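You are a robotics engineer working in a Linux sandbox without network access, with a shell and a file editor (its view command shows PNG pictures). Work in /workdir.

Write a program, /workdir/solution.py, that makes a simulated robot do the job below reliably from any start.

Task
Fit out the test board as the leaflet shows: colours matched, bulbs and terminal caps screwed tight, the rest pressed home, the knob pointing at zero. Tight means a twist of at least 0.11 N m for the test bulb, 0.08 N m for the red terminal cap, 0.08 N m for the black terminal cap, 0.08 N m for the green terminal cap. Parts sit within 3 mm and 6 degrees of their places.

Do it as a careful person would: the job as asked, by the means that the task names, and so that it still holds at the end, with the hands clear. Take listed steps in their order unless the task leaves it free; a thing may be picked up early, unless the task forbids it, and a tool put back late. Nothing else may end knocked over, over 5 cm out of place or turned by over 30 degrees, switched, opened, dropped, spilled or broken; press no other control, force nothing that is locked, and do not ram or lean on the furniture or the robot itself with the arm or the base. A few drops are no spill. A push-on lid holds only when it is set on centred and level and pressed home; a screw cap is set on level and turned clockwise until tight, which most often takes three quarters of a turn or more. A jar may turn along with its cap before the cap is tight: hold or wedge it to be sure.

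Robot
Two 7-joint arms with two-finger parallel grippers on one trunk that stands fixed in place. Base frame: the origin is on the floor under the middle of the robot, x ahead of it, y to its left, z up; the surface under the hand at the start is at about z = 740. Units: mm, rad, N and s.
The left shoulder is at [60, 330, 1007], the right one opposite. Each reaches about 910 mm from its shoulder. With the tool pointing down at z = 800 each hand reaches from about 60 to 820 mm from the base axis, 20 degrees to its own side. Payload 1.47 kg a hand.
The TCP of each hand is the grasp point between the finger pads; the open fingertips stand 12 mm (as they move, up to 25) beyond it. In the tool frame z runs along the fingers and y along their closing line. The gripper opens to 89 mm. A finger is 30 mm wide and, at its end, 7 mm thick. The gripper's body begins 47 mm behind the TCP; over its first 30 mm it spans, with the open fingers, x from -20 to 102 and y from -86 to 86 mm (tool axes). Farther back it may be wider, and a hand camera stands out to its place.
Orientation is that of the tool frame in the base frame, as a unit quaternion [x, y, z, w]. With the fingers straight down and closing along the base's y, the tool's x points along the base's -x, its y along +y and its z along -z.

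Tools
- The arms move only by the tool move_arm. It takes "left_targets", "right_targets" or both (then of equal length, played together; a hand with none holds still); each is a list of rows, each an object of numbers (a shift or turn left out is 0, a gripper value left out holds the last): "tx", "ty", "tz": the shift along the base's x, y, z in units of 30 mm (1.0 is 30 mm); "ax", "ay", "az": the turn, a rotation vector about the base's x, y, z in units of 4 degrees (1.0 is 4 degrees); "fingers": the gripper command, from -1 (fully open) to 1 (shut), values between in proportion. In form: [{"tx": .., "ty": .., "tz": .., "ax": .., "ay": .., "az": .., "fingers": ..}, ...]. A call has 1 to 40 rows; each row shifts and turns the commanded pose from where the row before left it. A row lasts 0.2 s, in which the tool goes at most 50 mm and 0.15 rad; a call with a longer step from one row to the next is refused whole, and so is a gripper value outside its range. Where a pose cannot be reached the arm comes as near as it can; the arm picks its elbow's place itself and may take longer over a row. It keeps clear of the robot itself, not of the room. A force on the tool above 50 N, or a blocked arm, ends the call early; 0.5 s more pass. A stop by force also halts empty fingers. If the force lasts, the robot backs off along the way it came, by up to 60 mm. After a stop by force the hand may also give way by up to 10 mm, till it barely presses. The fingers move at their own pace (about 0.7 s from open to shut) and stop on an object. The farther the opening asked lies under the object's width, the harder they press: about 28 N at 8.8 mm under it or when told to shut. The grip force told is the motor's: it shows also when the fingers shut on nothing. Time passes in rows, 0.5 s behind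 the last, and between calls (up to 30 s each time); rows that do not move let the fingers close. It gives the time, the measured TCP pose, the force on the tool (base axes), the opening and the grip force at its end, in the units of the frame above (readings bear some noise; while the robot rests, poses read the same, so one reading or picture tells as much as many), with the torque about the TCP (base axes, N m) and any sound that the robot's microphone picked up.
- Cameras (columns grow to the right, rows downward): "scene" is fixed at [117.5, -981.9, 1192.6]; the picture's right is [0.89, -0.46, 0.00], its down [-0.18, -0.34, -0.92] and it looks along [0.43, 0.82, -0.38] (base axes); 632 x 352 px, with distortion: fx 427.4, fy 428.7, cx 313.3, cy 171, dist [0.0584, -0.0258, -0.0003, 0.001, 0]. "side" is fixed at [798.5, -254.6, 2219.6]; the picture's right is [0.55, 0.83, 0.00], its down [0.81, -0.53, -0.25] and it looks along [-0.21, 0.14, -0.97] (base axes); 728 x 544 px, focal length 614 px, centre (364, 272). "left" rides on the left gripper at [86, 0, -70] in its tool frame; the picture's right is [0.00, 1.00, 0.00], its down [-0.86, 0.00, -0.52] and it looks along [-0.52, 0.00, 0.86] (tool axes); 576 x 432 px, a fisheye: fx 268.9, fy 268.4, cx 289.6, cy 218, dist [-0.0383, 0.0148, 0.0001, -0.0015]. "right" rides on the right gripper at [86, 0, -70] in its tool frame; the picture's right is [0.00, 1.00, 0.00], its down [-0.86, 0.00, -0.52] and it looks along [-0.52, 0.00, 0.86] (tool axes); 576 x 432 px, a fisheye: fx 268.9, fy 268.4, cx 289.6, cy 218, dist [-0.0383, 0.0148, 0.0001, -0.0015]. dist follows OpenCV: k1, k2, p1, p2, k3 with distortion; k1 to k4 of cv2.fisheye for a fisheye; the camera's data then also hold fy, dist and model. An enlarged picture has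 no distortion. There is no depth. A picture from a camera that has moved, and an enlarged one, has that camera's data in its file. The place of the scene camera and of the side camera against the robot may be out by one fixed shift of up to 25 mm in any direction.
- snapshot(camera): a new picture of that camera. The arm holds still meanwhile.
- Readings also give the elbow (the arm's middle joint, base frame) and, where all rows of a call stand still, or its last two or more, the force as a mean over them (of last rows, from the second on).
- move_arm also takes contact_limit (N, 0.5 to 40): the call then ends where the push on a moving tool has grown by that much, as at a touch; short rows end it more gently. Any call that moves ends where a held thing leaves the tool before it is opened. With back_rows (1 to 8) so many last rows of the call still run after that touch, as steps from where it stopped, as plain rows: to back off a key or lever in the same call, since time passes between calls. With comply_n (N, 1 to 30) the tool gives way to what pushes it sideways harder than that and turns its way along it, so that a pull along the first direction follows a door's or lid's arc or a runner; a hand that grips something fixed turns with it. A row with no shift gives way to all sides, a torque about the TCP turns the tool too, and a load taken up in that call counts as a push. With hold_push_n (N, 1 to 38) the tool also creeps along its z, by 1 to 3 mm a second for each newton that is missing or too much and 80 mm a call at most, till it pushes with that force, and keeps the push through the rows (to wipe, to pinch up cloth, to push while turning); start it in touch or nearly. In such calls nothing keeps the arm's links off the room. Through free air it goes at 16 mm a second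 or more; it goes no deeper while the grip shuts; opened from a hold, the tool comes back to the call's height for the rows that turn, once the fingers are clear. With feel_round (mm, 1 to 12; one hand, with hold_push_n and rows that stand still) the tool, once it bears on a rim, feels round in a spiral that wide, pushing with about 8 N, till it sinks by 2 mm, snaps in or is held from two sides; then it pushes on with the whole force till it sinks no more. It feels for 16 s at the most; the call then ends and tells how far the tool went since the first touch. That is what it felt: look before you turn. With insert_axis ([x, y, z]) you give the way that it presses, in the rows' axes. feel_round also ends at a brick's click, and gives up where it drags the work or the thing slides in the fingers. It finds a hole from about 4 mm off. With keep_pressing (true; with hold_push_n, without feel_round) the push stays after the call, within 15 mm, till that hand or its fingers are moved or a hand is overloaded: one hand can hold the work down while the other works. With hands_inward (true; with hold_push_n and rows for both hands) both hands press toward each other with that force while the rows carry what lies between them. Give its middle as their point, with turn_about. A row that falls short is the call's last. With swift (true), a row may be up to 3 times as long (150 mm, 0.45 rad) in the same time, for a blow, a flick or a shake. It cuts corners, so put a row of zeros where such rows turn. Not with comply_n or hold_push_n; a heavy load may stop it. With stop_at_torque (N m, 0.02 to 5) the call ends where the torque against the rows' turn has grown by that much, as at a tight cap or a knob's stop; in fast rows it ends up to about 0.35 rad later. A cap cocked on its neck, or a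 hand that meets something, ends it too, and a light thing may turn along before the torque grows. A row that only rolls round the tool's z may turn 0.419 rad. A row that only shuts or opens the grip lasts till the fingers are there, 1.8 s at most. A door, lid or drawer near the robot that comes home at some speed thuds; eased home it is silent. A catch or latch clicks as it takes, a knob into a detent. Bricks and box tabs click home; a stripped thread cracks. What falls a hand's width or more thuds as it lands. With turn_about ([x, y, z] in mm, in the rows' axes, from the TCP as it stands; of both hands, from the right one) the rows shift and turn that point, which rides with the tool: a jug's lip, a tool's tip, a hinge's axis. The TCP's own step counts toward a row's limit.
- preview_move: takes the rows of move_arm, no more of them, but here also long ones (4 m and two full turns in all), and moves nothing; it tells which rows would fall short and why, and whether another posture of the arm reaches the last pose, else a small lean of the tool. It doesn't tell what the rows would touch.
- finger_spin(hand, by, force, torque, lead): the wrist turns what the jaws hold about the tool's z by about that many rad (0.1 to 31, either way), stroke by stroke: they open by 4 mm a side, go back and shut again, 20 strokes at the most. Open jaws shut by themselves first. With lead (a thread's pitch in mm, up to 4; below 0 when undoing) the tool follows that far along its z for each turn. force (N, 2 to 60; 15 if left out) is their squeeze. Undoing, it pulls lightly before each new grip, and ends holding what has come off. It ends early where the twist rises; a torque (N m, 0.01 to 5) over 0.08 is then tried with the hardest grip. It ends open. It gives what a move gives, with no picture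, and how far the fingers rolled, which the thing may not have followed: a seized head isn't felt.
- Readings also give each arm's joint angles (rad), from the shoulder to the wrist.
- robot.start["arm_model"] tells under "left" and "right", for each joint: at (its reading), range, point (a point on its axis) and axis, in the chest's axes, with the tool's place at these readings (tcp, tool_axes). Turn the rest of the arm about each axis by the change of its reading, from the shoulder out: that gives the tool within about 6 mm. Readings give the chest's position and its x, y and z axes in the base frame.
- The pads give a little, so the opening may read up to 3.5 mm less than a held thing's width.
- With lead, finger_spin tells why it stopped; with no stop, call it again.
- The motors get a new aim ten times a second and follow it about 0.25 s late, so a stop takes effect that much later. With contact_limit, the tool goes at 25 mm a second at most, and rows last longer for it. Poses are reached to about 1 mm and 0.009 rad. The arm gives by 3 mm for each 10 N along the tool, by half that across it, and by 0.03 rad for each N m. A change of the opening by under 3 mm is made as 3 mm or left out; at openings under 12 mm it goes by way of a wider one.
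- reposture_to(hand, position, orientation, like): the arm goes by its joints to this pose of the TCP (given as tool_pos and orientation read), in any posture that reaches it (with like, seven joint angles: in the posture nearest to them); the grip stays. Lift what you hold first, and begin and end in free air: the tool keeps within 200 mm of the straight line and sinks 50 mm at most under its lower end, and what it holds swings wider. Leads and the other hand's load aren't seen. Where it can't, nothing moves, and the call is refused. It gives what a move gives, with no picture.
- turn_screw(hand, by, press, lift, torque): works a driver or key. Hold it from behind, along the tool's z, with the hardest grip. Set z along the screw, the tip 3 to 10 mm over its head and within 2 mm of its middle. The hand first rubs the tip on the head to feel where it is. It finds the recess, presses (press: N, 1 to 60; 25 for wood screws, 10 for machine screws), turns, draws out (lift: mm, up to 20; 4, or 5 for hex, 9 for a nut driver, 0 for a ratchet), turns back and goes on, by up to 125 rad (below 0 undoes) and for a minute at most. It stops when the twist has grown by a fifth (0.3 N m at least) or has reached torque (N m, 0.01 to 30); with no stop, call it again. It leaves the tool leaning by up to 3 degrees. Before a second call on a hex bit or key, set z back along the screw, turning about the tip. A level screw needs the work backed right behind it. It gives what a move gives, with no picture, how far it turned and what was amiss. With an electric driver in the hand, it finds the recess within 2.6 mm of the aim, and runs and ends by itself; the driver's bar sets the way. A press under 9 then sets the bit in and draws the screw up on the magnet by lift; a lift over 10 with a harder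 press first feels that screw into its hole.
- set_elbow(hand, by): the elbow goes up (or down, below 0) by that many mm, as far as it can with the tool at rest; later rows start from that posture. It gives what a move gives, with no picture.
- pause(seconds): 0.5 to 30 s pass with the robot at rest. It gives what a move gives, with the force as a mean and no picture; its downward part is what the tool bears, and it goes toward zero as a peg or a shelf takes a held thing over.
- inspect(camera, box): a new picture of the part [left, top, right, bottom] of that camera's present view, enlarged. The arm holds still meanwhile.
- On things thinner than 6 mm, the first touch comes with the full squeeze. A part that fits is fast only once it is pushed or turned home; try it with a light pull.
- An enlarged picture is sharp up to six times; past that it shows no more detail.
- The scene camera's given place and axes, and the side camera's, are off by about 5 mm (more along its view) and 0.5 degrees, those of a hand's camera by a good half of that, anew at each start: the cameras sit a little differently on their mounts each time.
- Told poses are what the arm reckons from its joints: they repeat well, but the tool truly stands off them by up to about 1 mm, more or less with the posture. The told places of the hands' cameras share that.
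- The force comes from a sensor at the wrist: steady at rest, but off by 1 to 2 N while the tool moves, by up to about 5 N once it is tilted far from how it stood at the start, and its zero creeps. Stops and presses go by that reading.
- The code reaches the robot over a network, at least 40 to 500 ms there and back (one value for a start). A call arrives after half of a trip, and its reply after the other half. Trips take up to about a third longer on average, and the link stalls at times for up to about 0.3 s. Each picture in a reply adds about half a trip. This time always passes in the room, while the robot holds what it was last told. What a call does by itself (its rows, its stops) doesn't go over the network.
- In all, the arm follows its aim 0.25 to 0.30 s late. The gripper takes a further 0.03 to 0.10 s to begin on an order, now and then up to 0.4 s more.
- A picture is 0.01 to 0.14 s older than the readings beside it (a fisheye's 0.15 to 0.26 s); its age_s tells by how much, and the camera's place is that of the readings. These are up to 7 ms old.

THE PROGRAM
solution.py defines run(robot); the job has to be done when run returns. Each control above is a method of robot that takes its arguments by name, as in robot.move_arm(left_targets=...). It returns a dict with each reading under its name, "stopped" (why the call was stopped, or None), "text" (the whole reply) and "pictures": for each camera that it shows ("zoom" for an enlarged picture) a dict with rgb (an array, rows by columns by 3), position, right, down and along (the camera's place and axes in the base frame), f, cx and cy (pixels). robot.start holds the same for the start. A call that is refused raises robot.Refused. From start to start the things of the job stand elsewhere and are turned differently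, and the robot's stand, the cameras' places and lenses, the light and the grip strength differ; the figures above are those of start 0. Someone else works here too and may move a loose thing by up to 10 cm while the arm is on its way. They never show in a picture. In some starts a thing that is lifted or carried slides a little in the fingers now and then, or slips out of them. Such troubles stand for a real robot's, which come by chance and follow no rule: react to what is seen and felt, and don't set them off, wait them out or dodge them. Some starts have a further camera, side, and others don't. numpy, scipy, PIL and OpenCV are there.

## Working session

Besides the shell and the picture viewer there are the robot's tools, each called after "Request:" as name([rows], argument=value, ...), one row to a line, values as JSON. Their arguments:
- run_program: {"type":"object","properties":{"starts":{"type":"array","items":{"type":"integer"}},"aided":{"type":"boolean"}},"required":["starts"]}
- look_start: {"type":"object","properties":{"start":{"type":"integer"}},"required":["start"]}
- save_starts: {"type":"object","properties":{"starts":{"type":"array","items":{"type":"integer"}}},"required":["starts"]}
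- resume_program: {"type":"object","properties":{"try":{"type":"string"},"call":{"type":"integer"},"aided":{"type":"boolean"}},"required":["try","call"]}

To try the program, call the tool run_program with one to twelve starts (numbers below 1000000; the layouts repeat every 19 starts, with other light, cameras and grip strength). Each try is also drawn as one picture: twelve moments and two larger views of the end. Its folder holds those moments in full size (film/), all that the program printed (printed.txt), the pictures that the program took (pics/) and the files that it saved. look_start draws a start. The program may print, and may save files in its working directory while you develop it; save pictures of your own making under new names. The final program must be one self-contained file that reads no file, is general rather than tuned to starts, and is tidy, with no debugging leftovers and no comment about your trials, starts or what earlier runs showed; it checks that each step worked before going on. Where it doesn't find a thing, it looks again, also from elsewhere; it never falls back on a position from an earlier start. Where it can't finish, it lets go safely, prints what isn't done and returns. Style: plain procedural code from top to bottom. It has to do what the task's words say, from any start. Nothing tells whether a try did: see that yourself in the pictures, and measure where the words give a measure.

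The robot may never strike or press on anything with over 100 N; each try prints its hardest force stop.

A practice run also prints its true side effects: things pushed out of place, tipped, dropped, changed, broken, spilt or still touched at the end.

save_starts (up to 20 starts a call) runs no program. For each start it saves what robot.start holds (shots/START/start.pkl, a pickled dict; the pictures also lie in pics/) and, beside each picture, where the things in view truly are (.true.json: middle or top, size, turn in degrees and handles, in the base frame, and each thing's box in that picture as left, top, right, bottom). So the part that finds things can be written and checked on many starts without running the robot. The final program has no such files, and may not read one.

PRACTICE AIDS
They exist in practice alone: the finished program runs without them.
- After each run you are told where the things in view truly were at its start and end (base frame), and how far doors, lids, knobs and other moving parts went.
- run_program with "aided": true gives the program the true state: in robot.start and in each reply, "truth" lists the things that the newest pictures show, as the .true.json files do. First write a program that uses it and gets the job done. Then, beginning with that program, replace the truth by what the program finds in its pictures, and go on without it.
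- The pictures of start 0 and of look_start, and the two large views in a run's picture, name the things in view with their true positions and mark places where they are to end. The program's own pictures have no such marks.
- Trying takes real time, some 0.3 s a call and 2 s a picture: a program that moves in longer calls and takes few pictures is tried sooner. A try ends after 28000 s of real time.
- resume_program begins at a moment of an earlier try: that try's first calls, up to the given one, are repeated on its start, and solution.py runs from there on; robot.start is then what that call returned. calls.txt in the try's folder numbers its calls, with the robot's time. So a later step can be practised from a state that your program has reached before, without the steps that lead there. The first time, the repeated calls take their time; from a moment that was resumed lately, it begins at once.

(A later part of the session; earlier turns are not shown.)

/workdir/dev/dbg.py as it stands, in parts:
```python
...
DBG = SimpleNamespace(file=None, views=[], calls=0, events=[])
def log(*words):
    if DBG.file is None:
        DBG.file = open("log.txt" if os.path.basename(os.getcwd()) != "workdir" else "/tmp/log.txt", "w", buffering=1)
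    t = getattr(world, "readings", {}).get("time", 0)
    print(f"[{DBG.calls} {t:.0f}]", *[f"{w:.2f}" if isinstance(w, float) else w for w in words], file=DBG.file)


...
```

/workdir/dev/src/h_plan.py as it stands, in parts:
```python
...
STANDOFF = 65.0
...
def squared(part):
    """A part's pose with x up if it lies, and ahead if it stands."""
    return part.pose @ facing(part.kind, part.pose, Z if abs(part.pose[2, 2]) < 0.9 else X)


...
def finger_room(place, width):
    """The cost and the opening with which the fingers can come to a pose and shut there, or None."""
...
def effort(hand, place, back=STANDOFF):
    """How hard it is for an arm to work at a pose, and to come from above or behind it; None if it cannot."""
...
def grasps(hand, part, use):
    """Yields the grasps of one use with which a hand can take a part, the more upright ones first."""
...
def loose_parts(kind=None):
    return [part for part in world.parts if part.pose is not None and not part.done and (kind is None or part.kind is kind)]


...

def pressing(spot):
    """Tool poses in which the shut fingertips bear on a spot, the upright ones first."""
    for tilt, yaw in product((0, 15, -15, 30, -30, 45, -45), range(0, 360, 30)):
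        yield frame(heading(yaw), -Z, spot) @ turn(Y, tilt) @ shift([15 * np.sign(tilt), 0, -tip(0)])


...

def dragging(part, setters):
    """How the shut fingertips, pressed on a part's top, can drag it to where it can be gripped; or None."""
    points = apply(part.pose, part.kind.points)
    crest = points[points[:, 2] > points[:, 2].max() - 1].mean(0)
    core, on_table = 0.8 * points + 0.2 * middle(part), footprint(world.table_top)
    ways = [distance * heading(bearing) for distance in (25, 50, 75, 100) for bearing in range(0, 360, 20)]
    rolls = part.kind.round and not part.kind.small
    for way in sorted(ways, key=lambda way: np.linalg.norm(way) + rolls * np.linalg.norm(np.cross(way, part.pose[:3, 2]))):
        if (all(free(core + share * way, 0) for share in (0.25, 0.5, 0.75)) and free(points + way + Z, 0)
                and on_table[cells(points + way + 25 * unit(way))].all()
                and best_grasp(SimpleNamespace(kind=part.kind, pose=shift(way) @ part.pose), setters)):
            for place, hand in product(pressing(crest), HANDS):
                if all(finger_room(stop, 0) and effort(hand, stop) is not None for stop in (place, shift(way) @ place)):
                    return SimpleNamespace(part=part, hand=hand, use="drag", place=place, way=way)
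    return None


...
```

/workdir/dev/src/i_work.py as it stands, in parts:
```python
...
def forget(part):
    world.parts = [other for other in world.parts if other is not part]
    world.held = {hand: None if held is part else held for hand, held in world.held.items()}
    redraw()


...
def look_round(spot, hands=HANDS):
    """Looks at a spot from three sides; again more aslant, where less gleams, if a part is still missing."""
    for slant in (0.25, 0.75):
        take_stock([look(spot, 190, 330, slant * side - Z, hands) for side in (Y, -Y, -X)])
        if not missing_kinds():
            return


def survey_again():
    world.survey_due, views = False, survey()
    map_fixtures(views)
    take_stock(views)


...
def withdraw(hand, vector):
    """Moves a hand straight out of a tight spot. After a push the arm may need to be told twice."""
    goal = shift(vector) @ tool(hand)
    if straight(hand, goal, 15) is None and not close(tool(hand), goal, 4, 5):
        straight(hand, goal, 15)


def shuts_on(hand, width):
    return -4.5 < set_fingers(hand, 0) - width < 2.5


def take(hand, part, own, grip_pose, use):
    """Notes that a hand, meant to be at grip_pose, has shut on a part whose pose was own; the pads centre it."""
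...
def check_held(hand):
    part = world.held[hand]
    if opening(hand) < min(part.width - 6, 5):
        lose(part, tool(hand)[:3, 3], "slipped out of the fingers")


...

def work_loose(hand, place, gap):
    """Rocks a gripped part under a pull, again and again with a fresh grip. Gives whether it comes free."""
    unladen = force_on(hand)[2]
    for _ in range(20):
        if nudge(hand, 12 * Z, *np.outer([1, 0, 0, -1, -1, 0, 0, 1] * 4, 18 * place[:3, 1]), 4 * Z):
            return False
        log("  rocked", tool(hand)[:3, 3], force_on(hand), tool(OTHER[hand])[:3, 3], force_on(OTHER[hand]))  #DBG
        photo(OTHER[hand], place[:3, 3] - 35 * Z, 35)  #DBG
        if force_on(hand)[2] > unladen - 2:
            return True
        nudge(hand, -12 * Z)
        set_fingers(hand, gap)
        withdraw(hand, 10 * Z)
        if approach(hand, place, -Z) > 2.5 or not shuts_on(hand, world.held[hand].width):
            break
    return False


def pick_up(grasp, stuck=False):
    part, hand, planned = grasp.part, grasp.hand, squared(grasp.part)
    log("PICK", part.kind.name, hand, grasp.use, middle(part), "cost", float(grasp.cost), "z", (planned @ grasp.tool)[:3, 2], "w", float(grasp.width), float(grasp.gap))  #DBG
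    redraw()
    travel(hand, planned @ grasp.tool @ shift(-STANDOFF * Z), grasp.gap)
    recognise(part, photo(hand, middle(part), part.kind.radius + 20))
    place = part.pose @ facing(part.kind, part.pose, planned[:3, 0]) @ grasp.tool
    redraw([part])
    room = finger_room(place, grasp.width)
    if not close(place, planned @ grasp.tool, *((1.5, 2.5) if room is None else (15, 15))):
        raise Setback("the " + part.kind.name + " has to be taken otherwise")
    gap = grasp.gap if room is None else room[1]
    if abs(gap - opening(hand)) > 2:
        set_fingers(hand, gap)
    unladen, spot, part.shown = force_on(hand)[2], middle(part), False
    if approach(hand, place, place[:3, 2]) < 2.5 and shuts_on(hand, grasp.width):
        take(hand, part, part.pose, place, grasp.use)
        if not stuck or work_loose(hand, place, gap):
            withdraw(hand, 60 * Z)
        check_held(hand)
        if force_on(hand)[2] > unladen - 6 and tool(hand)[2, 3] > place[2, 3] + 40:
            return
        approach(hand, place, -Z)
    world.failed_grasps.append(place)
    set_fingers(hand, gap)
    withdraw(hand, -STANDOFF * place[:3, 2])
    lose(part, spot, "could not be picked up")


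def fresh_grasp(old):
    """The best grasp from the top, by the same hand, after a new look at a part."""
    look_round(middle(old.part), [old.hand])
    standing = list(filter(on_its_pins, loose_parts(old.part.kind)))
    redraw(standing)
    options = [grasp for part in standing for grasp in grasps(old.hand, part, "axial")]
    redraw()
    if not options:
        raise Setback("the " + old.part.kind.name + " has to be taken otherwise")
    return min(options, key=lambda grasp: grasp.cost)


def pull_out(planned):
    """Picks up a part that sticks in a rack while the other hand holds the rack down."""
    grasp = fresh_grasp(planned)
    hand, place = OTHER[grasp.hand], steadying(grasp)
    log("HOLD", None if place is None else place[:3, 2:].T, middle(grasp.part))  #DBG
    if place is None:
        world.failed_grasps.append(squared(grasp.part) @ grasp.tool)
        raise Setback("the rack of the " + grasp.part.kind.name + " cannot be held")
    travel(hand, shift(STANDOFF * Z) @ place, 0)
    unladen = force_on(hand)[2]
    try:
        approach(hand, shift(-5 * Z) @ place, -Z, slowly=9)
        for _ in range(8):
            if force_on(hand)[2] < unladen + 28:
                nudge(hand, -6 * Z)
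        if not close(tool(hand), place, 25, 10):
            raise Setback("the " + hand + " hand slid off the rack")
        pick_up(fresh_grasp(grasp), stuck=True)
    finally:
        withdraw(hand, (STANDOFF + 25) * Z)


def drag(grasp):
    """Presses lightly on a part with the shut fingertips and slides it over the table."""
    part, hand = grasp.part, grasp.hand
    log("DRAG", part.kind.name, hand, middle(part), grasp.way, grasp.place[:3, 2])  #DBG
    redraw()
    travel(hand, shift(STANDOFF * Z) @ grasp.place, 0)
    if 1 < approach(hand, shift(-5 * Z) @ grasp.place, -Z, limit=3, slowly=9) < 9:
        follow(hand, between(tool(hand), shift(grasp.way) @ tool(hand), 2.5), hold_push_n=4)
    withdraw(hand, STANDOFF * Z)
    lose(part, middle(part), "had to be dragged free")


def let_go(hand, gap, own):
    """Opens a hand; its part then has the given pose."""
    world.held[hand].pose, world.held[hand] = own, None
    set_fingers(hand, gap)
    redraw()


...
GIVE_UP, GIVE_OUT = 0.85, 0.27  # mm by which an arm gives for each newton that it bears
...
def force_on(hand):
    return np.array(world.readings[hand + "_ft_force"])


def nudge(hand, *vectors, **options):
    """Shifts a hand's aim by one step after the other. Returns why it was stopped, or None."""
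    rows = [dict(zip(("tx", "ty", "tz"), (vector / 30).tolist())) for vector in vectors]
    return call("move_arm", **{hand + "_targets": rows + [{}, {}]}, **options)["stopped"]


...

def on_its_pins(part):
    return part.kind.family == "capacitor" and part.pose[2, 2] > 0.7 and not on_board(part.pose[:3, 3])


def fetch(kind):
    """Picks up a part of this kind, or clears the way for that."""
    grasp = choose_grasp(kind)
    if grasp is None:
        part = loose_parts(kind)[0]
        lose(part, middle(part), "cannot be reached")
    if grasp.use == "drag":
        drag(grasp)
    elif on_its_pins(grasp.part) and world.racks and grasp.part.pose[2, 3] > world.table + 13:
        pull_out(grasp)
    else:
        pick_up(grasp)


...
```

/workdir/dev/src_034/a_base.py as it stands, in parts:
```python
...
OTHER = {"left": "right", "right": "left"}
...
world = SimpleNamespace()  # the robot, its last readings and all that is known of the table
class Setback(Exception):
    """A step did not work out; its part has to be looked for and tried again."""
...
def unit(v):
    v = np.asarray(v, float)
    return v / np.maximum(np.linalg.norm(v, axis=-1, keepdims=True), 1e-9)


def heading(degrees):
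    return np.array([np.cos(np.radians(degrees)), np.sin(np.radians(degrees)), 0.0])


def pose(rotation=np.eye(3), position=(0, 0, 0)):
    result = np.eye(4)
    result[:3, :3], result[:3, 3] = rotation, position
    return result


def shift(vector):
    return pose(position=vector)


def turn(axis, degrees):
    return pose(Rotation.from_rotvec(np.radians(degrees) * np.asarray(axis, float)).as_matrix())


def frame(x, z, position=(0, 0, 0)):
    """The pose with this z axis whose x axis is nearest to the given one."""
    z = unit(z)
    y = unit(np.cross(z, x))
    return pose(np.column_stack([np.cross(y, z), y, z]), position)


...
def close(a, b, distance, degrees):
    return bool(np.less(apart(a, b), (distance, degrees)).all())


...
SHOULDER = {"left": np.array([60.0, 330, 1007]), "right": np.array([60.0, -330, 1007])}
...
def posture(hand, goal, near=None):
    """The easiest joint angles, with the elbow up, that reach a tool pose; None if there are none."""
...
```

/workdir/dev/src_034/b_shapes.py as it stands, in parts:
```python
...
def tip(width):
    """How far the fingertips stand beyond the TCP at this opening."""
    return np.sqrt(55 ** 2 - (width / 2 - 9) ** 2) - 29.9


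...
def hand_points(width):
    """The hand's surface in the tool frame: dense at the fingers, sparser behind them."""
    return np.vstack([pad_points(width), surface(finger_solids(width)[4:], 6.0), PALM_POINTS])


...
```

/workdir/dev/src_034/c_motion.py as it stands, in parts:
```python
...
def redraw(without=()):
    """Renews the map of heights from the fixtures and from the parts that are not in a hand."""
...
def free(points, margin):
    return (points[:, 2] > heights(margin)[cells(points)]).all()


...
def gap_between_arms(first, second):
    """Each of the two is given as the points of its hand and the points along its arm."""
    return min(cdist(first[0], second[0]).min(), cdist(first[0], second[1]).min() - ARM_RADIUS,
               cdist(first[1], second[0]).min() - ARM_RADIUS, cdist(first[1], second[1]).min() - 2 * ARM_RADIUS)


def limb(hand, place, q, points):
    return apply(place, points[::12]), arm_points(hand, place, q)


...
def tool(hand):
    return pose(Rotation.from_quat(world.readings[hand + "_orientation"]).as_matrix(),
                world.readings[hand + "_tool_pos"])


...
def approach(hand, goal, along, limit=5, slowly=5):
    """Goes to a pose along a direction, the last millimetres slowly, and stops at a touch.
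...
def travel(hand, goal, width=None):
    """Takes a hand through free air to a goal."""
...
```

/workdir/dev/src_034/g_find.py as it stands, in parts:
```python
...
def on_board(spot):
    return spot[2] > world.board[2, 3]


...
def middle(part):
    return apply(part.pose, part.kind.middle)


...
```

```bash
cd /workdir; python3 - <<'E'
p='dev/src/h_plan.py'; s=open(p).read()
old=s[s.index("def pressing(spot):"):s.index("def dragging(")]
new='''def pressing(spot, tilts=(0, 15, -15, 30, -30, 45, -45)):
    """Tool poses in which the shut fingertips bear on a spot."""
    for tilt, yaw in product(tilts, range(0, 360, 30)):
        yield frame(heading(yaw), -Z, spot) @ turn(Y, tilt) @ shift([15 * np.sign(tilt), 0, -tip(0)])


def rack_under(part):
    """The middle of the top of the rack that is nearest to a part."""
    return min((rack[1::2].mean(0) for rack in world.racks), key=lambda top: np.linalg.norm(top - middle(part)))


def pulling_grasp(hand, part):
    """The best grasp of a part that stands on a rack, with the camera turned away from the rack's middle; or None."""
    away = unit(middle(part) - rack_under(part))
    return min(grasps(hand, part, "axial"), default=None,
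               key=lambda grasp: grasp.cost - 100 * (squared(part) @ grasp.tool)[:3, 0] @ away)


def steadying(grasp):
    """How the other hand can hold down the rack on which a part stands while this grasp takes it; or None."""
    hand, rack, taking = OTHER[grasp.hand], rack_under(grasp.part), squared(grasp.part) @ grasp.tool
    taker = [limb(grasp.hand, stop, posture(grasp.hand, taking), hand_points(round(grasp.gap)))
             for stop in (taking, shift(STANDOFF * Z) @ taking)]
    for share in (0.3, 0.2, 0.1, 0):  # the nearer to the part, the less the rack can tip
        for place in pressing(rack + share * (middle(grasp.part) - rack) * [1, 1, 0], (30, 45, 53)):
            if (finger_room(shift(3 * Z) @ place, 0) and effort(hand, place) is not None and all(
                    gap_between_arms(limb(hand, place, posture(hand, place), hand_points(0)), other) > 45 for other in taker)):
                return place
    return None


'''
s=s.replace(old,new); open(p,'w').write(s)
p='dev/src/i_work.py'; s=open(p).read()
old=s[s.index("def work_loose("):s.index("def pick_up(")]
new='''def work_loose(hand):
    """Rocks a gripped part under a pull. Gives whether it comes free."""
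    unladen = force_on(hand)[2]
    if nudge(hand, 12 * Z, *np.outer([1, 0, 0, -1, -1, 0, 0, 1] * 4, 18 * tool(hand)[:3, 1]), 4 * Z):
        return False
    log("  rocked", tool(hand)[:3, 3], force_on(hand), tool(OTHER[hand])[:3, 3], force_on(OTHER[hand]))  #DBG
    loose = force_on(hand)[2] > unladen - 2
    if not loose:
        nudge(hand, -12 * Z)
    return loose


'''
s=s.replace(old,new)
s=s.replace('''def pick_up(grasp, stuck=False):
    part,''','''def pick_up(grasp, stuck=False):
    """Grips a part and lifts it. Gives whether it came; one that stays stuck is let go again."""
    part,''')
s=s.replace('''    unladen, spot, part.shown = force_on(hand)[2], middle(part), False
    if approach(hand, place, place[:3, 2]) < 2.5 and shuts_on(hand, grasp.width):
        take(hand, part, part.pose, place, grasp.use)
        if not stuck or work_loose(hand, place, gap):
            withdraw(hand, 60 * Z)
        check_held(hand)
        if force_on(hand)[2] > unladen - 6 and tool(hand)[2, 3] > place[2, 3] + 40:
            return
''','''    unladen, own, spot, part.shown = force_on(hand)[2], part.pose, middle(part), False
    if approach(hand, place, place[:3, 2]) < 2.5 and shuts_on(hand, grasp.width):
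        take(hand, part, own, place, grasp.use)
        if stuck and not work_loose(hand):
            let_go(hand, gap, own)
            withdraw(hand, STANDOFF * Z)
            return False
        withdraw(hand, 60 * Z)
        check_held(hand)
        if force_on(hand)[2] > unladen - 6 and tool(hand)[2, 3] > place[2, 3] + 40:
            return True
''')
old=s[s.index("def fresh_grasp("):s.index("def drag(")]
new='''def fresh_grasp(old):
    """The best grasp with which the same hand can pull at a part, after a new look at it."""
    forget(old.part)
    look_round(middle(old.part), [old.hand])
    for part in filter(in_a_rack, loose_parts(old.part.kind)):
        redraw([part])
        grasp = pulling_grasp(old.hand, part)
        redraw()
        if grasp is not None:
            return grasp
    raise Setback("the " + old.part.kind.name + " has to be taken otherwise")


def bear_down(hand, force):
    """Lets a hand that is in touch bear down till it reads this force."""
    inward = unit((SHOULDER[hand] - tool(hand)[:3, 3]) * [1, 1, 0])
    for _ in range(10):
        missing = min(force - force_on(hand)[2], 7)
        if missing > 1.5:
            nudge(hand, missing * (GIVE_OUT * inward - GIVE_UP * Z))


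def pull_out(grasp):
    """Picks up a part that sticks in a rack, with one grip after another, while the other hand holds the rack down."""
    grasp = fresh_grasp(grasp)
    name, hand, place = grasp.part.kind.name, OTHER[grasp.hand], steadying(grasp)
    log("HOLD", None if place is None else place[:3, 2:].T, middle(grasp.part))  #DBG
    if place is None:
        world.failed_grasps.append(squared(grasp.part) @ grasp.tool)
        raise Setback("the rack of the " + name + " cannot be held")
    travel(hand, shift(STANDOFF * Z) @ place, 0)
    unladen = force_on(hand)[2]
    try:
        approach(hand, shift(-5 * Z) @ place, -Z, slowly=9)
        for _ in range(12):
            bear_down(hand, unladen + 33)
            if not close(tool(hand), place, 25, 10):
                break
            grasp = fresh_grasp(grasp)
            if pick_up(grasp, stuck=True):
                return
        raise Setback("the " + name + " did not come free")
    finally:
        withdraw(hand, (STANDOFF + 25) * Z)


'''
s=s.replace(old,new)
old=s[s.index("def on_its_pins(part):"):s.index("def fetch(")]
s=s.replace(old,'')
s=s.replace('''def work_loose(hand):''','''def on_its_pins(part):
    return part.kind.family == "capacitor" and part.pose[2, 2] > 0.7 and not on_board(part.pose[:3, 3])


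def in_a_rack(part):
    return on_its_pins(part) and bool(world.racks) and part.pose[2, 3] > world.table + 13


def work_loose(hand):''')
s=s.replace('''    if grasp.use == "drag":
        drag(grasp)
    elif on_its_pins(grasp.part) and world.racks and grasp.part.pose[2, 3] > world.table + 13:
        pull_out(grasp)
''','''    if in_a_rack(grasp.part):
        pull_out(grasp)
    elif grasp.use == "drag":
        drag(grasp)
''')
open(p,'w').write(s)
E
sed -i 's/^    survey_again()$/    map_fixtures(survey())/; $d' dev/e8.py; cat dev/e8.py; python3 dev/build.py dev/e8.py; cat dev/src/g_find.py
```

```text
def run(robot):
    begin(robot)
    take_stock(get_bearings())
    world.survey_due = bool(missing_kinds())
    persist(make_safe)
    hands_clear()
    map_fixtures(survey())
2376 lines


# ---------------------------------------------------------------- finding the loose parts

PATCH_STEP = 1.25
GOOD_FIT = 1.05


def cast_onto(view, points, level):
    """Where points appear on a level plane as seen from a view's camera."""
    camera = eye(view)[:3, 3]
    rays = points - camera
    return camera[:2] + rays[:, :2] * (camera[2] - level) / np.maximum(-rays[:, 2:], 15)


def shows(view, point, radius):
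    """Whether a view takes in all that lies within a radius of a point."""
    pixels = project(view, point + radius * np.array([X, Y, -X, -Y]))
    return bool(((pixels > 0) & (pixels < view.rgb.shape[1::-1])).all())


def on_board(spot):
    return spot[2] > world.board[2, 3]


def evidence(view, spot, reach, known, sought):
    """The colours round a spot, seen from above, and where they tell nothing: off the table and at known bodies.

    For a spot on the board, only those of its bodies count that have the colour that is sought.
    """
    half = int((reach + 95) / PATCH_STEP)
    corner, shape = spot[:2] - half * PATCH_STEP, (2 * half + 1,) * 2
    rgb = overhead(view, view.rgb, corner, shape, PATCH_STEP, spot[2])
    usable = paint(np.zeros(shape, np.uint8), (cast_onto(view, world.table_top, spot[2]) - corner)[:, ::-1] / PATCH_STEP, 1)
    bodies = [body for colour, body in world.clutter if colour == sought or not on_board(spot)]
    bodies += [apply(place, body.points) for place, width in view.hands.values() for body in finger_solids(width)]
    for body in bodies + [apply(part.pose, part.kind.corners) for part in known]:
        paint(usable, (cast_onto(view, body, spot[2]) - corner)[:, ::-1] / PATCH_STEP, 0)
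    usable = np.float32(cv2.erode(usable, np.ones((3, 3))) * np.isfinite(rgb[..., 0]))
    tone, doubt = tones(view, np.nan_to_num(rgb)), int(on_board(spot))

    @lru_cache(None)
    def like(colour):
        return np.float32(np.maximum((1 + doubt) * likeness(tone, colour) - doubt, -1) * usable)

    return SimpleNamespace(view=view, corner=corner, level=spot[2], usable=usable, colour=like)


def match(kind, place, patches_seen, reach):
    """Slides a part's silhouettes over the patches. Gives the best pose, its score in square mm of
    matching colour, that score's share of the area in view, and the share of the area that is in view."""
    count = int(reach / PATCH_STEP)
    score, layers = np.zeros((2 * count + 1,) * 2, np.float32), []
    for patch in patches_seen:
        outlines = [(cast_onto(patch.view, apply(place, body.points), patch.level) - patch.corner) / PATCH_STEP
                    for body in kind.solids]
        low = np.maximum(np.vstack(outlines).min(0).astype(int), count)
        high = np.minimum(np.vstack(outlines).max(0).astype(int) + 2, len(patch.usable) - count)
        if (high - low).min() < 2:
            continue
        masks = {body.colour: np.zeros(high - low, np.float32) for body in kind.solids}
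        for body, points in zip(kind.solids, outlines):
            paint(masks[body.colour], (points - low)[:, ::-1], 1)
        window = np.s_[low[0] - count:high[0] + count, low[1] - count:high[1] + count]
        for colour, mask in masks.items():
            colours = patch.colour(colour)[window]
            if colour != kind.colour:
                mask, colours = mask * (1 - masks[kind.colour]), np.maximum(colours, -0.3)
            score += cv2.matchTemplate(colours, mask, cv2.TM_CCORR)
            layers.append((patch.usable[window], mask))
    i, j = np.unravel_index(score.argmax(), score.shape)
    in_view = sum((usable[i:i + len(mask), j:j + mask.shape[1]] * mask).sum() for usable, mask in layers)
    return SimpleNamespace(kind=kind, pose=shift(PATCH_STEP * np.array([i - count, j - count, 0])) @ place,
                           score=score.max() * PATCH_STEP ** 2 / len(patches_seen), share=score.max() / (in_view + 1),
                           in_view=in_view / (sum(mask.sum() for _, mask in layers) + 1))


def middle(part):
    return apply(part.pose, part.kind.middle)


def laid(kind, attitude, spot, level):
    """The pose of a part in this attitude, with its middle over a spot and its lowest point at a level."""
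    lowest = apply(attitude, kind.corners)[:, 2].min()
    return shift([*(spot[:2] - apply(attitude, kind.middle)[:2]), level - lowest]) @ attitude


def rack_distance(spot):
    """How far a spot lies outside the nearest rack; below 0 within it."""
    return min([-cv2.pointPolygonTest(np.float32(rack[::2, :2]), spot[:2].tolist(), True) for rack in world.racks] + [99])


def levels_at(spot):
    """The heights over the table at which a part may rest at a spot."""
    if on_board(spot):
        return [BOARD_HEIGHT, BOARD_HEIGHT + 13]
    return [0] * bool(rack_distance(spot) > -25) + [RACK_HEIGHT] * bool(rack_distance(spot) < 10)


def usual_poses(kind, spot):
    """The ways in which a part mostly stands or lies at a spot."""
    if kind.small:
        ways = [(np.eye(4), level) for level in levels_at(spot)]
    else:
        rolls = (0, 90) if kind.family == "capacitor" else (0,)
        ways = [(turn(Z, yaw) @ turn(Y, tilt) @ turn(Z, roll), level)
                for yaw, tilt, roll, level in product(range(0, 360, 15), kind.rests, rolls, levels_at(spot))]
        if not on_board(spot) and rack_distance(spot) < (45 if kind.family == "capacitor" else 15):
            yaws = (0,) if kind.round else range(0, 180, 15)
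            ways += [(turn(Z, yaw), 4.5 if kind is BULB else RACK_HEIGHT + kind.bottom) for yaw in yaws]
    return [laid(kind, attitude, spot, world.table + level) for attitude, level in ways]


def tumbled_poses(kind, spot):
    """Poses of all attitudes at a spot, in coarse steps."""
    steps = product(range(0, 360, 30), range(0, 181, 30), (0,) if kind.round else (0, 45, 90, 135), levels_at(spot))
    return [laid(kind, turn(Z, yaw) @ turn(Y, tilt) @ turn(Z, roll), spot, world.table + level)
            for yaw, tilt, roll, level in steps if 0 < tilt < 180 or yaw < (1 if kind.round else 45)]


def level_axes(part):
    """Axes through a part's middle: z up, x along the part if it lies."""
    return frame(part.pose[:3, 2] if abs(part.pose[2, 2]) < 0.9 else part.pose[:3, 0], Z, middle(part))


def settle(part, views, spread=(2, 2, 0.3, 0.5, 0.5, 6)):
    """A part's pose fitted to the views, and how well it fits."""
    kind, sights, axes = part.kind, [(view, np.eye(4)) for view in views], level_axes(part)
    place, fit = refine(kind, part.pose, sights, axes, spread)
    if kind.family == "capacitor":
        return refine(kind, find_pins(kind, place, views), sights, axes, (0.5, 0.5, 0.2, 0.5, 0.5, 1))
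    if kind.small and (kind.family != "lens" or abs(place[2, 2]) > 0.95):
        place = find_bore(kind, place, views)
    return aim_pointer(place, views[0]) if kind is KNOB and place[2, 2] > 0.7 and views else place, fit


def examine(part, views):
    """Settles a part as it is, and a small one also in the other ways that it can rest, as those look much alike."""
    kind, corners, options = part.kind, apply(part.pose, part.kind.corners), [settle(part, views)]
    if not kind.small or options[0][1] < 0.3 or not any(in_plain_view(corners, view).mean() > 0.9 for view in views):
        return options[0]
    for tilt in kind.rests:
        for yaw in range(0, 360, 24 if 0 < tilt < 180 else 360):
            place = laid(kind, turn(Z, yaw) @ turn(Y, tilt), middle(part), corners[:, 2].min())
            place, fit = settle(SimpleNamespace(kind=kind, pose=place), views)
            options.append((place, fit - 0.07))
    log("      examine", kind.name, np.array([fit for _, fit in options]))  #DBG
    merits = [fit + 0.3 * np.mean([np.clip(bore_score(kind, place, view), 0, 1) for view in views]) for place, fit in options]
    return settle(SimpleNamespace(kind=kind, pose=options[np.argmax(merits)][0]), views)


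def plausibility(part):
    """1 for a part that rests on something; less if it hovers, pierces the table or is sunk into something."""
    points, body = apply(part.pose, part.kind.points), apply(part.pose, part.kind.solids[0].points)
    sunk = np.mean(body[:, 2] < world.fixtures[cells(body)] - 2.5) + 0.5 * (points[:, 2].min() < world.table - 3)
    return max(1 - sunk, 0.1) * (0.8 if free(points - 3 * Z, 2) else 1)


def check_leaning(part, views):
    """Takes a part as leaning on something if that fits the views clearly better."""
    if len(views) > 1 and not part.kind.small:
        place, fit = settle(part, views, (3, 3, 4, 8, 10, 4))
        tilt = np.degrees(np.linalg.norm(place[:3, 2] - part.pose[:3, 2] if part.kind.round else twist(part.pose, place)))
        log("    leaning", part.kind.name, part.fit, fit, float(tilt), place[:3, 3] - part.pose[:3, 3])  #DBG
        if fit > part.fit + (0.08 if tilt > 3 else 0.25):
            part.pose, part.fit = place, fit


def views_of(views, spot, radius, most=3):
    """The views that show a spot most nearly from above."""
    showing = [view for view in views if shows(view, spot, radius)] or [view for view in views if shows(view, spot, 0)]
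    return sorted(showing, key=lambda view: -unit(eye(view)[:3, 3] - spot)[2])[:most]


def gather(views, spot, reach, known, colour):
    return [evidence(view, spot, reach, known, colour) for view in views_of(views, spot, 30)]


def matches(kinds, poses, views, spot, reach, known):
    """Kinds and poses whose silhouettes match the colours round a spot, those that explain most first."""
    patches_seen, found = gather(views, spot, reach, known, kinds[0].colour), []
    near = (slice(int(85 / PATCH_STEP), -int(85 / PATCH_STEP)),) * 2
    if sum(np.maximum(patch.colour(kinds[0].colour)[near], 0).sum() for patch in patches_seen) > 40 * len(patches_seen):
        for kind in kinds:
            rough = sorted((match(kind, place, patches_seen, reach) for place in poses(kind, spot)), key=lambda f: -f.score)
            found += [match(kind, f.pose, patches_seen, 5) for f in rough[:16]]
    return sorted((f for f in found if f.share > 0.35 and f.in_view > 0.35 and f.score > 90
                   and all(np.linalg.norm(middle(f) - middle(part)) > 15 for part in known)), key=lambda f: -f.score)


def polish(found, patches_seen):
    """A match turned and lifted in ever finer steps for as long as its silhouettes match better."""
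    for size in (1, 1, 0.5, 0.5):
        for change in size * np.diag([0, 0, 5, 12, 12, 12])[2:]:
            axes = level_axes(found)
            trials = [axes @ small_move(way * change) @ inverse(axes) @ found.pose for way in (1, -1)]
            found = max([found] + [match(found.kind, place, patches_seen, 4) for place in trials], key=lambda f: f.score)
    return found


def alike(first, second):
    """Whether two matches are of the same kind and in much the same attitude."""
    return (first.kind is second.kind and first.pose[:3, 2] @ second.pose[:3, 2] > 0.85
            and (first.kind.round or abs(first.pose[:3, 0] @ second.pose[:3, 0]) > 0.6))


def rivals(found):
    """The best few matches that differ from each other, of those that explain much the same as the first."""
    distinct = []
    for f in found:
        if (f.score > 0.65 * found[0].score and np.linalg.norm((middle(f) - middle(found[0]))[:2]) < found[0].kind.radius
                and not any(alike(f, other) for other in distinct)):
            distinct.append(f)
    return distinct[:5]


def explanations(kinds, views, spot, reach, known):
    """What the largest thing round a spot may be, as kinds with poses, the likeliest first.

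    Tumbled poses are tried where no usual one fits well, and have to fit better.
    """
    found = matches(kinds, usual_poses, views, spot, reach, known)
    if found:
        spot, reach = np.r_[middle(found[0])[:2], spot[2]], found[0].kind.radius
        found = rivals(matches(kinds, usual_poses, views, spot, reach, known))
    for f in found:
        f.pose, f.fit = examine(f, views_of(views, middle(f), f.kind.radius))
    for f in sorted(found, key=lambda f: -f.fit * np.sqrt(f.score))[:1]:
        check_leaning(f, views_of(views, middle(f), f.kind.radius))
    if all(f.fit < GOOD_FIT for f in found) and len(views_of(views, spot, 30)) > 1:
        for f in rivals(matches(kinds, tumbled_poses, views, spot, reach, known)):
            f = polish(f, gather(views, np.r_[middle(f)[:2], spot[2]], 20, known, f.kind.colour))
            for spread in ((2, 2, 3, 8, 8, 8), (1, 1, 1.5, 4, 4, 4)):
                f.pose, f.fit = settle(f, views_of(views, middle(f), f.kind.radius), spread)
            f.fit -= 0.15
            f.tumbled = True  #DBG
            found.append(f)
    for f in found:
        f.merit = f.fit * plausibility(f) * np.sqrt(f.score / max(other.score for other in found))
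        log("    maybe", "T" * hasattr(f, "tumbled"), f.kind.name, middle(f), "axis", f.pose[:3, 2], "score", float(f.score), float(f.share), float(f.in_view), "fit", f.fit, "pl", float(plausibility(f)), "merit", float(f.merit))  #DBG
    return sorted(found, key=lambda f: -f.merit)


def spots_of(views, colour):
    """Where the views show a colour on the open table: spots, each with how far the colour reaches round it."""
    open_table = footprint(world.table_top) & (world.fixtures < world.table + RACK_HEIGHT + 1)
    images = [likeness(tones(view, view.rgb), colour) for view in views]
    mask = np.any([mosaic(views, images, world.table + level) > 0.2 for level in (10, 30, 55)], axis=0)
    for patch in patches(opened(~opened(~mask, 3) & open_table, 4), 90):
        tiles = np.maximum(np.ceil(np.ptp(patch, axis=0) / 80), 1)
        tile_of = np.minimum((patch - patch.min(0)) // (np.ptp(patch, axis=0) / tiles + 0.01), tiles - 1) @ [100, 1]
        for points in (patch[tile_of == tile] for tile in np.unique(tile_of)):
            yield np.r_[(points.min(0) + points.max(0)) / 2, world.table + 12], np.ptp(points, axis=0).max() / 2 + 4


def detect(views, kinds, known):
    """The parts of these kinds, each kind as often as it is listed, that the views show besides the known ones.

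    The board is searched only for what is not found on the table.
    """
    things, chosen = [], []
    board_spots = [(apply(world.board, [x, y, 12]), 64) for x in (-57, 57) for y in (-123, 0, 123)]
    for colour in sorted({kind.colour for kind in kinds}):
        wanted = [kind for kind in kinds if kind.colour == colour]
        sorts = [kind for kind in KINDS if any(kind is k for k in wanted)]
        for spot, reach in [*spots_of(views, colour), *board_spots]:
            for _ in range(3):
                if on_board(spot) and sum(t[0].kind.colour == colour and t[0].fit > 0.7 for t in things) >= len(wanted):
                    break
                thing = explanations(sorts, views, spot, reach, known + [thing[0] for thing in things])
                if not thing or thing[0].fit < (0.65 if on_board(spot) else 0.45):
                    break
                things.append(thing)
    worth, best = np.zeros((len(things), len(kinds))), {}
    for (row, thing), (column, kind) in product(enumerate(things), enumerate(kinds)):
        best[row, column] = next((part for part in thing if part.kind is kind and part.fit > 0.45), None)
        if best[row, column] is not None:
            worth[row, column] = best[row, column].merit * np.sqrt(max(part.share for part in thing))
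    for part in filter(None, (best[pair] for pair in zip(*linear_sum_assignment(-worth)))):
        chosen.append(SimpleNamespace(kind=part.kind, pose=part.pose, fit=part.fit, grip={}, done=False, setbacks=0))
        log("  found", part.kind.name, middle(part), "axis", part.pose[:3, 2], "share", float(part.share), "fit", part.fit)  #DBG
    return chosen
```

Request:
run_program(starts=[109,128,147,185])

```text
start 109: the program ran to its end; ended at 617 s after 277 calls; force stops 0; side effects: none; picture: runs/036_start109/film.png
truly, at the start (base frame, mm): test bulb middle [718.0, 431.0, 759.0], turned 6.0 degrees; test bulb middle [679.0, 300.0, 758.0], turned -49.0 degrees; fuse carrier middle [652.0, -396.0, 754.0], turned -126.0 degrees; fuse carrier middle [561.0, -314.0, 752.0], turned -115.0 degrees; black capacitor middle [661.0, 256.0, 776.0], turned -160.0 degrees; shorting link middle [518.0, 167.0, 746.0], turned -114.0 degrees; yellow capacitor middle [382.0, -159.0, 753.0], turned 72.0 degrees; shorting link middle [680.0, 175.0, 746.0], turned 110.0 degrees; blue capacitor middle [415.0, 161.0, 755.0], turned -151.0 degrees; shorting link middle [333.0, 246.0, 746.0], turned -36.0 degrees; red capacitor middle [358.0, 79.0, 756.0], turned -7.0 degrees; shorting link middle [395.0, 420.0, 746.0], turned -110.0 degrees; regulator knob middle [561.0, -407.0, 749.0], turned -61.0 degrees; orange lens middle [608.0, -517.0, 748.0], turned -158.0 degrees; green lens middle [472.0, -593.0, 748.0], turned 92.0 degrees; red terminal cap middle [476.0, -266.0, 749.0], turned 6.0 degrees
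truly, at the end (base frame, mm): test bulb middle [718.0, 431.0, 759.0], turned 6.0 degrees; test bulb middle [698.0, 307.0, 759.0], turned -9.0 degrees; fuse carrier middle [652.0, -396.0, 754.0], turned -126.0 degrees; fuse carrier middle [561.0, -314.0, 752.0], turned -115.0 degrees; black capacitor middle [650.0, 348.0, 777.0], turned -141.0 degrees; shorting link middle [518.0, 167.0, 746.0], turned -114.0 degrees; yellow capacitor middle [382.0, -159.0, 753.0], turned 72.0 degrees; shorting link middle [680.0, 175.0, 746.0], turned 110.0 degrees; blue capacitor middle [415.0, 161.0, 755.0], turned -151.0 degrees; shorting link middle [333.0, 246.0, 746.0], turned -36.0 degrees; red capacitor middle [358.0, 79.0, 756.0], turned -7.0 degrees; shorting link middle [395.0, 420.0, 746.0], turned -110.0 degrees; regulator knob middle [561.0, -407.0, 749.0], turned -61.0 degrees; orange lens middle [608.0, -517.0, 748.0], turned -158.0 degrees; green lens middle [472.0, -593.0, 748.0], turned 92.0 degrees; red terminal cap middle [476.0, -266.0, 749.0], turned 6.0 degrees
Setback: the black capacitor has to be taken otherwise
cpu 171

start 128: the program ran to its end; ended at 611 s after 296 calls; force stops 2, the hardest at 50 N; side effects: tb block was pushed out of place; picture: runs/036_start128/film.png
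truly, at the start (base frame, mm): test bulb middle [718.0, 431.0, 759.0], turned 6.0 degrees; test bulb middle [679.0, 300.0, 758.0], turned -49.0 degrees; fuse carrier middle [652.0, -396.0, 754.0], turned -126.0 degrees; fuse carrier middle [561.0, -314.0, 752.0], turned -115.0 degrees; black capacitor middle [661.0, 256.0, 776.0], turned -160.0 degrees; shorting link middle [518.0, 167.0, 746.0], turned -114.0 degrees; yellow capacitor middle [382.0, -159.0, 753.0], turned 72.0 degrees; shorting link middle [680.0, 175.0, 746.0], turned 110.0 degrees; blue capacitor middle [415.0, 161.0, 755.0], turned -151.0 degrees; shorting link middle [333.0, 246.0, 746.0], turned -36.0 degrees; red capacitor middle [358.0, 79.0, 756.0], turned -7.0 degrees; shorting link middle [395.0, 420.0, 746.0], turned -110.0 degrees; regulator knob middle [561.0, -407.0, 749.0], turned -61.0 degrees; orange lens middle [608.0, -517.0, 748.0], turned -158.0 degrees; green lens middle [472.0, -593.0, 748.0], turned 92.0 degrees; red terminal cap middle [476.0, -266.0, 749.0], turned 6.0 degrees
truly, at the end (base frame, mm): test bulb middle [718.0, 431.0, 759.0], turned 6.0 degrees; test bulb middle [696.0, 308.0, 758.0], turned -16.0 degrees; fuse carrier middle [652.0, -396.0, 754.0], turned -126.0 degrees; fuse carrier middle [561.0, -314.0, 752.0], turned -115.0 degrees; black capacitor middle [652.0, 351.0, 777.0], turned -141.0 degrees; shorting link middle [518.0, 167.0, 746.0], turned -114.0 degrees; yellow capacitor middle [382.0, -159.0, 753.0], turned 72.0 degrees; shorting link middle [680.0, 175.0, 746.0], turned 110.0 degrees; blue capacitor middle [415.0, 161.0, 755.0], turned -151.0 degrees; shorting link middle [333.0, 246.0, 746.0], turned -36.0 degrees; red capacitor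 middle [358.0, 79.0, 756.0], turned -7.0 degrees; shorting link middle [395.0, 420.0, 746.0], turned -110.0 degrees; regulator knob middle [561.0, -407.0, 749.0], turned -61.0 degrees; orange lens middle [608.0, -517.0, 748.0], turned -158.0 degrees; green lens middle [472.0, -593.0, 748.0], turned 92.0 degrees; red terminal cap middle [476.0, -266.0, 749.0], turned 6.0 degrees
Setback: the black capacitor has to be taken otherwise
cpu 179

start 147: the program ran to its end; ended at 549 s after 231 calls; force stops 0; side effects: tb block was pushed out of place; picture: runs/036_start147/film.png
truly, at the start (base frame, mm): test bulb middle [718.0, 431.0, 759.0], turned 6.0 degrees; test bulb middle [679.0, 300.0, 758.0], turned -49.0 degrees; fuse carrier middle [652.0, -396.0, 754.0], turned -126.0 degrees; fuse carrier middle [561.0, -314.0, 752.0], turned -115.0 degrees; black capacitor middle [661.0, 255.0, 776.0], turned -160.0 degrees; shorting link middle [518.0, 167.0, 746.0], turned -114.0 degrees; yellow capacitor middle [382.0, -159.0, 753.0], turned 72.0 degrees; shorting link middle [680.0, 175.0, 746.0], turned 110.0 degrees; blue capacitor middle [415.0, 161.0, 755.0], turned -151.0 degrees; shorting link middle [333.0, 246.0, 746.0], turned -36.0 degrees; red capacitor middle [358.0, 79.0, 756.0], turned -7.0 degrees; shorting link middle [395.0, 420.0, 746.0], turned -110.0 degrees; regulator knob middle [561.0, -407.0, 749.0], turned -61.0 degrees; orange lens middle [608.0, -517.0, 748.0], turned -158.0 degrees; green lens middle [472.0, -593.0, 748.0], turned 92.0 degrees; red terminal cap middle [476.0, -266.0, 749.0], turned 6.0 degrees
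truly, at the end (base frame, mm): test bulb middle [718.0, 431.0, 759.0], turned 6.0 degrees; test bulb middle [699.0, 310.0, 759.0], turned -11.0 degrees; fuse carrier middle [652.0, -396.0, 754.0], turned -126.0 degrees; fuse carrier middle [561.0, -314.0, 752.0], turned -115.0 degrees; black capacitor middle [649.0, 371.0, 776.0], turned -137.0 degrees; shorting link middle [518.0, 167.0, 746.0], turned -114.0 degrees; yellow capacitor middle [382.0, -159.0, 753.0], turned 72.0 degrees; shorting link middle [680.0, 175.0, 746.0], turned 110.0 degrees; blue capacitor middle [415.0, 161.0, 755.0], turned -151.0 degrees; shorting link middle [333.0, 246.0, 746.0], turned -36.0 degrees; red capacitor middle [358.0, 79.0, 756.0], turned -7.0 degrees; shorting link middle [395.0, 420.0, 746.0], turned -110.0 degrees; regulator knob middle [561.0, -407.0, 749.0], turned -61.0 degrees; orange lens middle [608.0, -517.0, 748.0], turned -158.0 degrees; green lens middle [472.0, -593.0, 748.0], turned 92.0 degrees; red terminal cap middle [476.0, -266.0, 749.0], turned 6.0 degrees
Setback: the black capacitor has to be taken otherwise
cpu 126

start 185: the program ran to its end; ended at 300 s after 170 calls; force stops 1, the hardest at 50 N; side effects: none; picture: runs/036_start185/film.png
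truly, at the start (base frame, mm): test bulb middle [718.0, 431.0, 759.0], turned 6.0 degrees; test bulb middle [679.0, 300.0, 758.0], turned -49.0 degrees; fuse carrier middle [652.0, -396.0, 754.0], turned -126.0 degrees; fuse carrier middle [561.0, -314.0, 752.0], turned -115.0 degrees; black capacitor middle [661.0, 256.0, 776.0], turned -160.0 degrees; shorting link middle [518.0, 167.0, 746.0], turned -114.0 degrees; yellow capacitor middle [382.0, -159.0, 753.0], turned 72.0 degrees; shorting link middle [680.0, 175.0, 746.0], turned 110.0 degrees; blue capacitor middle [415.0, 161.0, 755.0], turned -151.0 degrees; shorting link middle [333.0, 246.0, 746.0], turned -36.0 degrees; red capacitor middle [358.0, 79.0, 756.0], turned -7.0 degrees; shorting link middle [395.0, 420.0, 746.0], turned -110.0 degrees; regulator knob middle [561.0, -407.0, 749.0], turned -61.0 degrees; orange lens middle [608.0, -517.0, 748.0], turned -158.0 degrees; green lens middle [472.0, -593.0, 748.0], turned 92.0 degrees; red terminal cap middle [476.0, -266.0, 749.0], turned 6.0 degrees
truly, at the end (base frame, mm): test bulb middle [718.0, 431.0, 759.0], turned 6.0 degrees; test bulb middle [693.0, 301.0, 759.0], turned -12.0 degrees; fuse carrier middle [652.0, -396.0, 754.0], turned -126.0 degrees; fuse carrier middle [561.0, -314.0, 752.0], turned -115.0 degrees; black capacitor middle [657.0, 318.0, 777.0], turned -148.0 degrees; shorting link middle [518.0, 167.0, 746.0], turned -114.0 degrees; yellow capacitor middle [382.0, -159.0, 753.0], turned 72.0 degrees; shorting link middle [680.0, 175.0, 746.0], turned 110.0 degrees; blue capacitor middle [415.0, 161.0, 755.0], turned -151.0 degrees; shorting link middle [333.0, 246.0, 746.0], turned -36.0 degrees; red capacitor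 middle [358.0, 79.0, 756.0], turned -7.0 degrees; shorting link middle [395.0, 420.0, 746.0], turned -110.0 degrees; regulator knob middle [561.0, -407.0, 749.0], turned -61.0 degrees; orange lens middle [608.0, -517.0, 748.0], turned -158.0 degrees; green lens middle [472.0, -593.0, 748.0], turned 92.0 degrees; red terminal cap middle [476.0, -266.0, 749.0], turned 6.0 degrees
Setback: the black capacitor has to be taken otherwise
cpu 84
```

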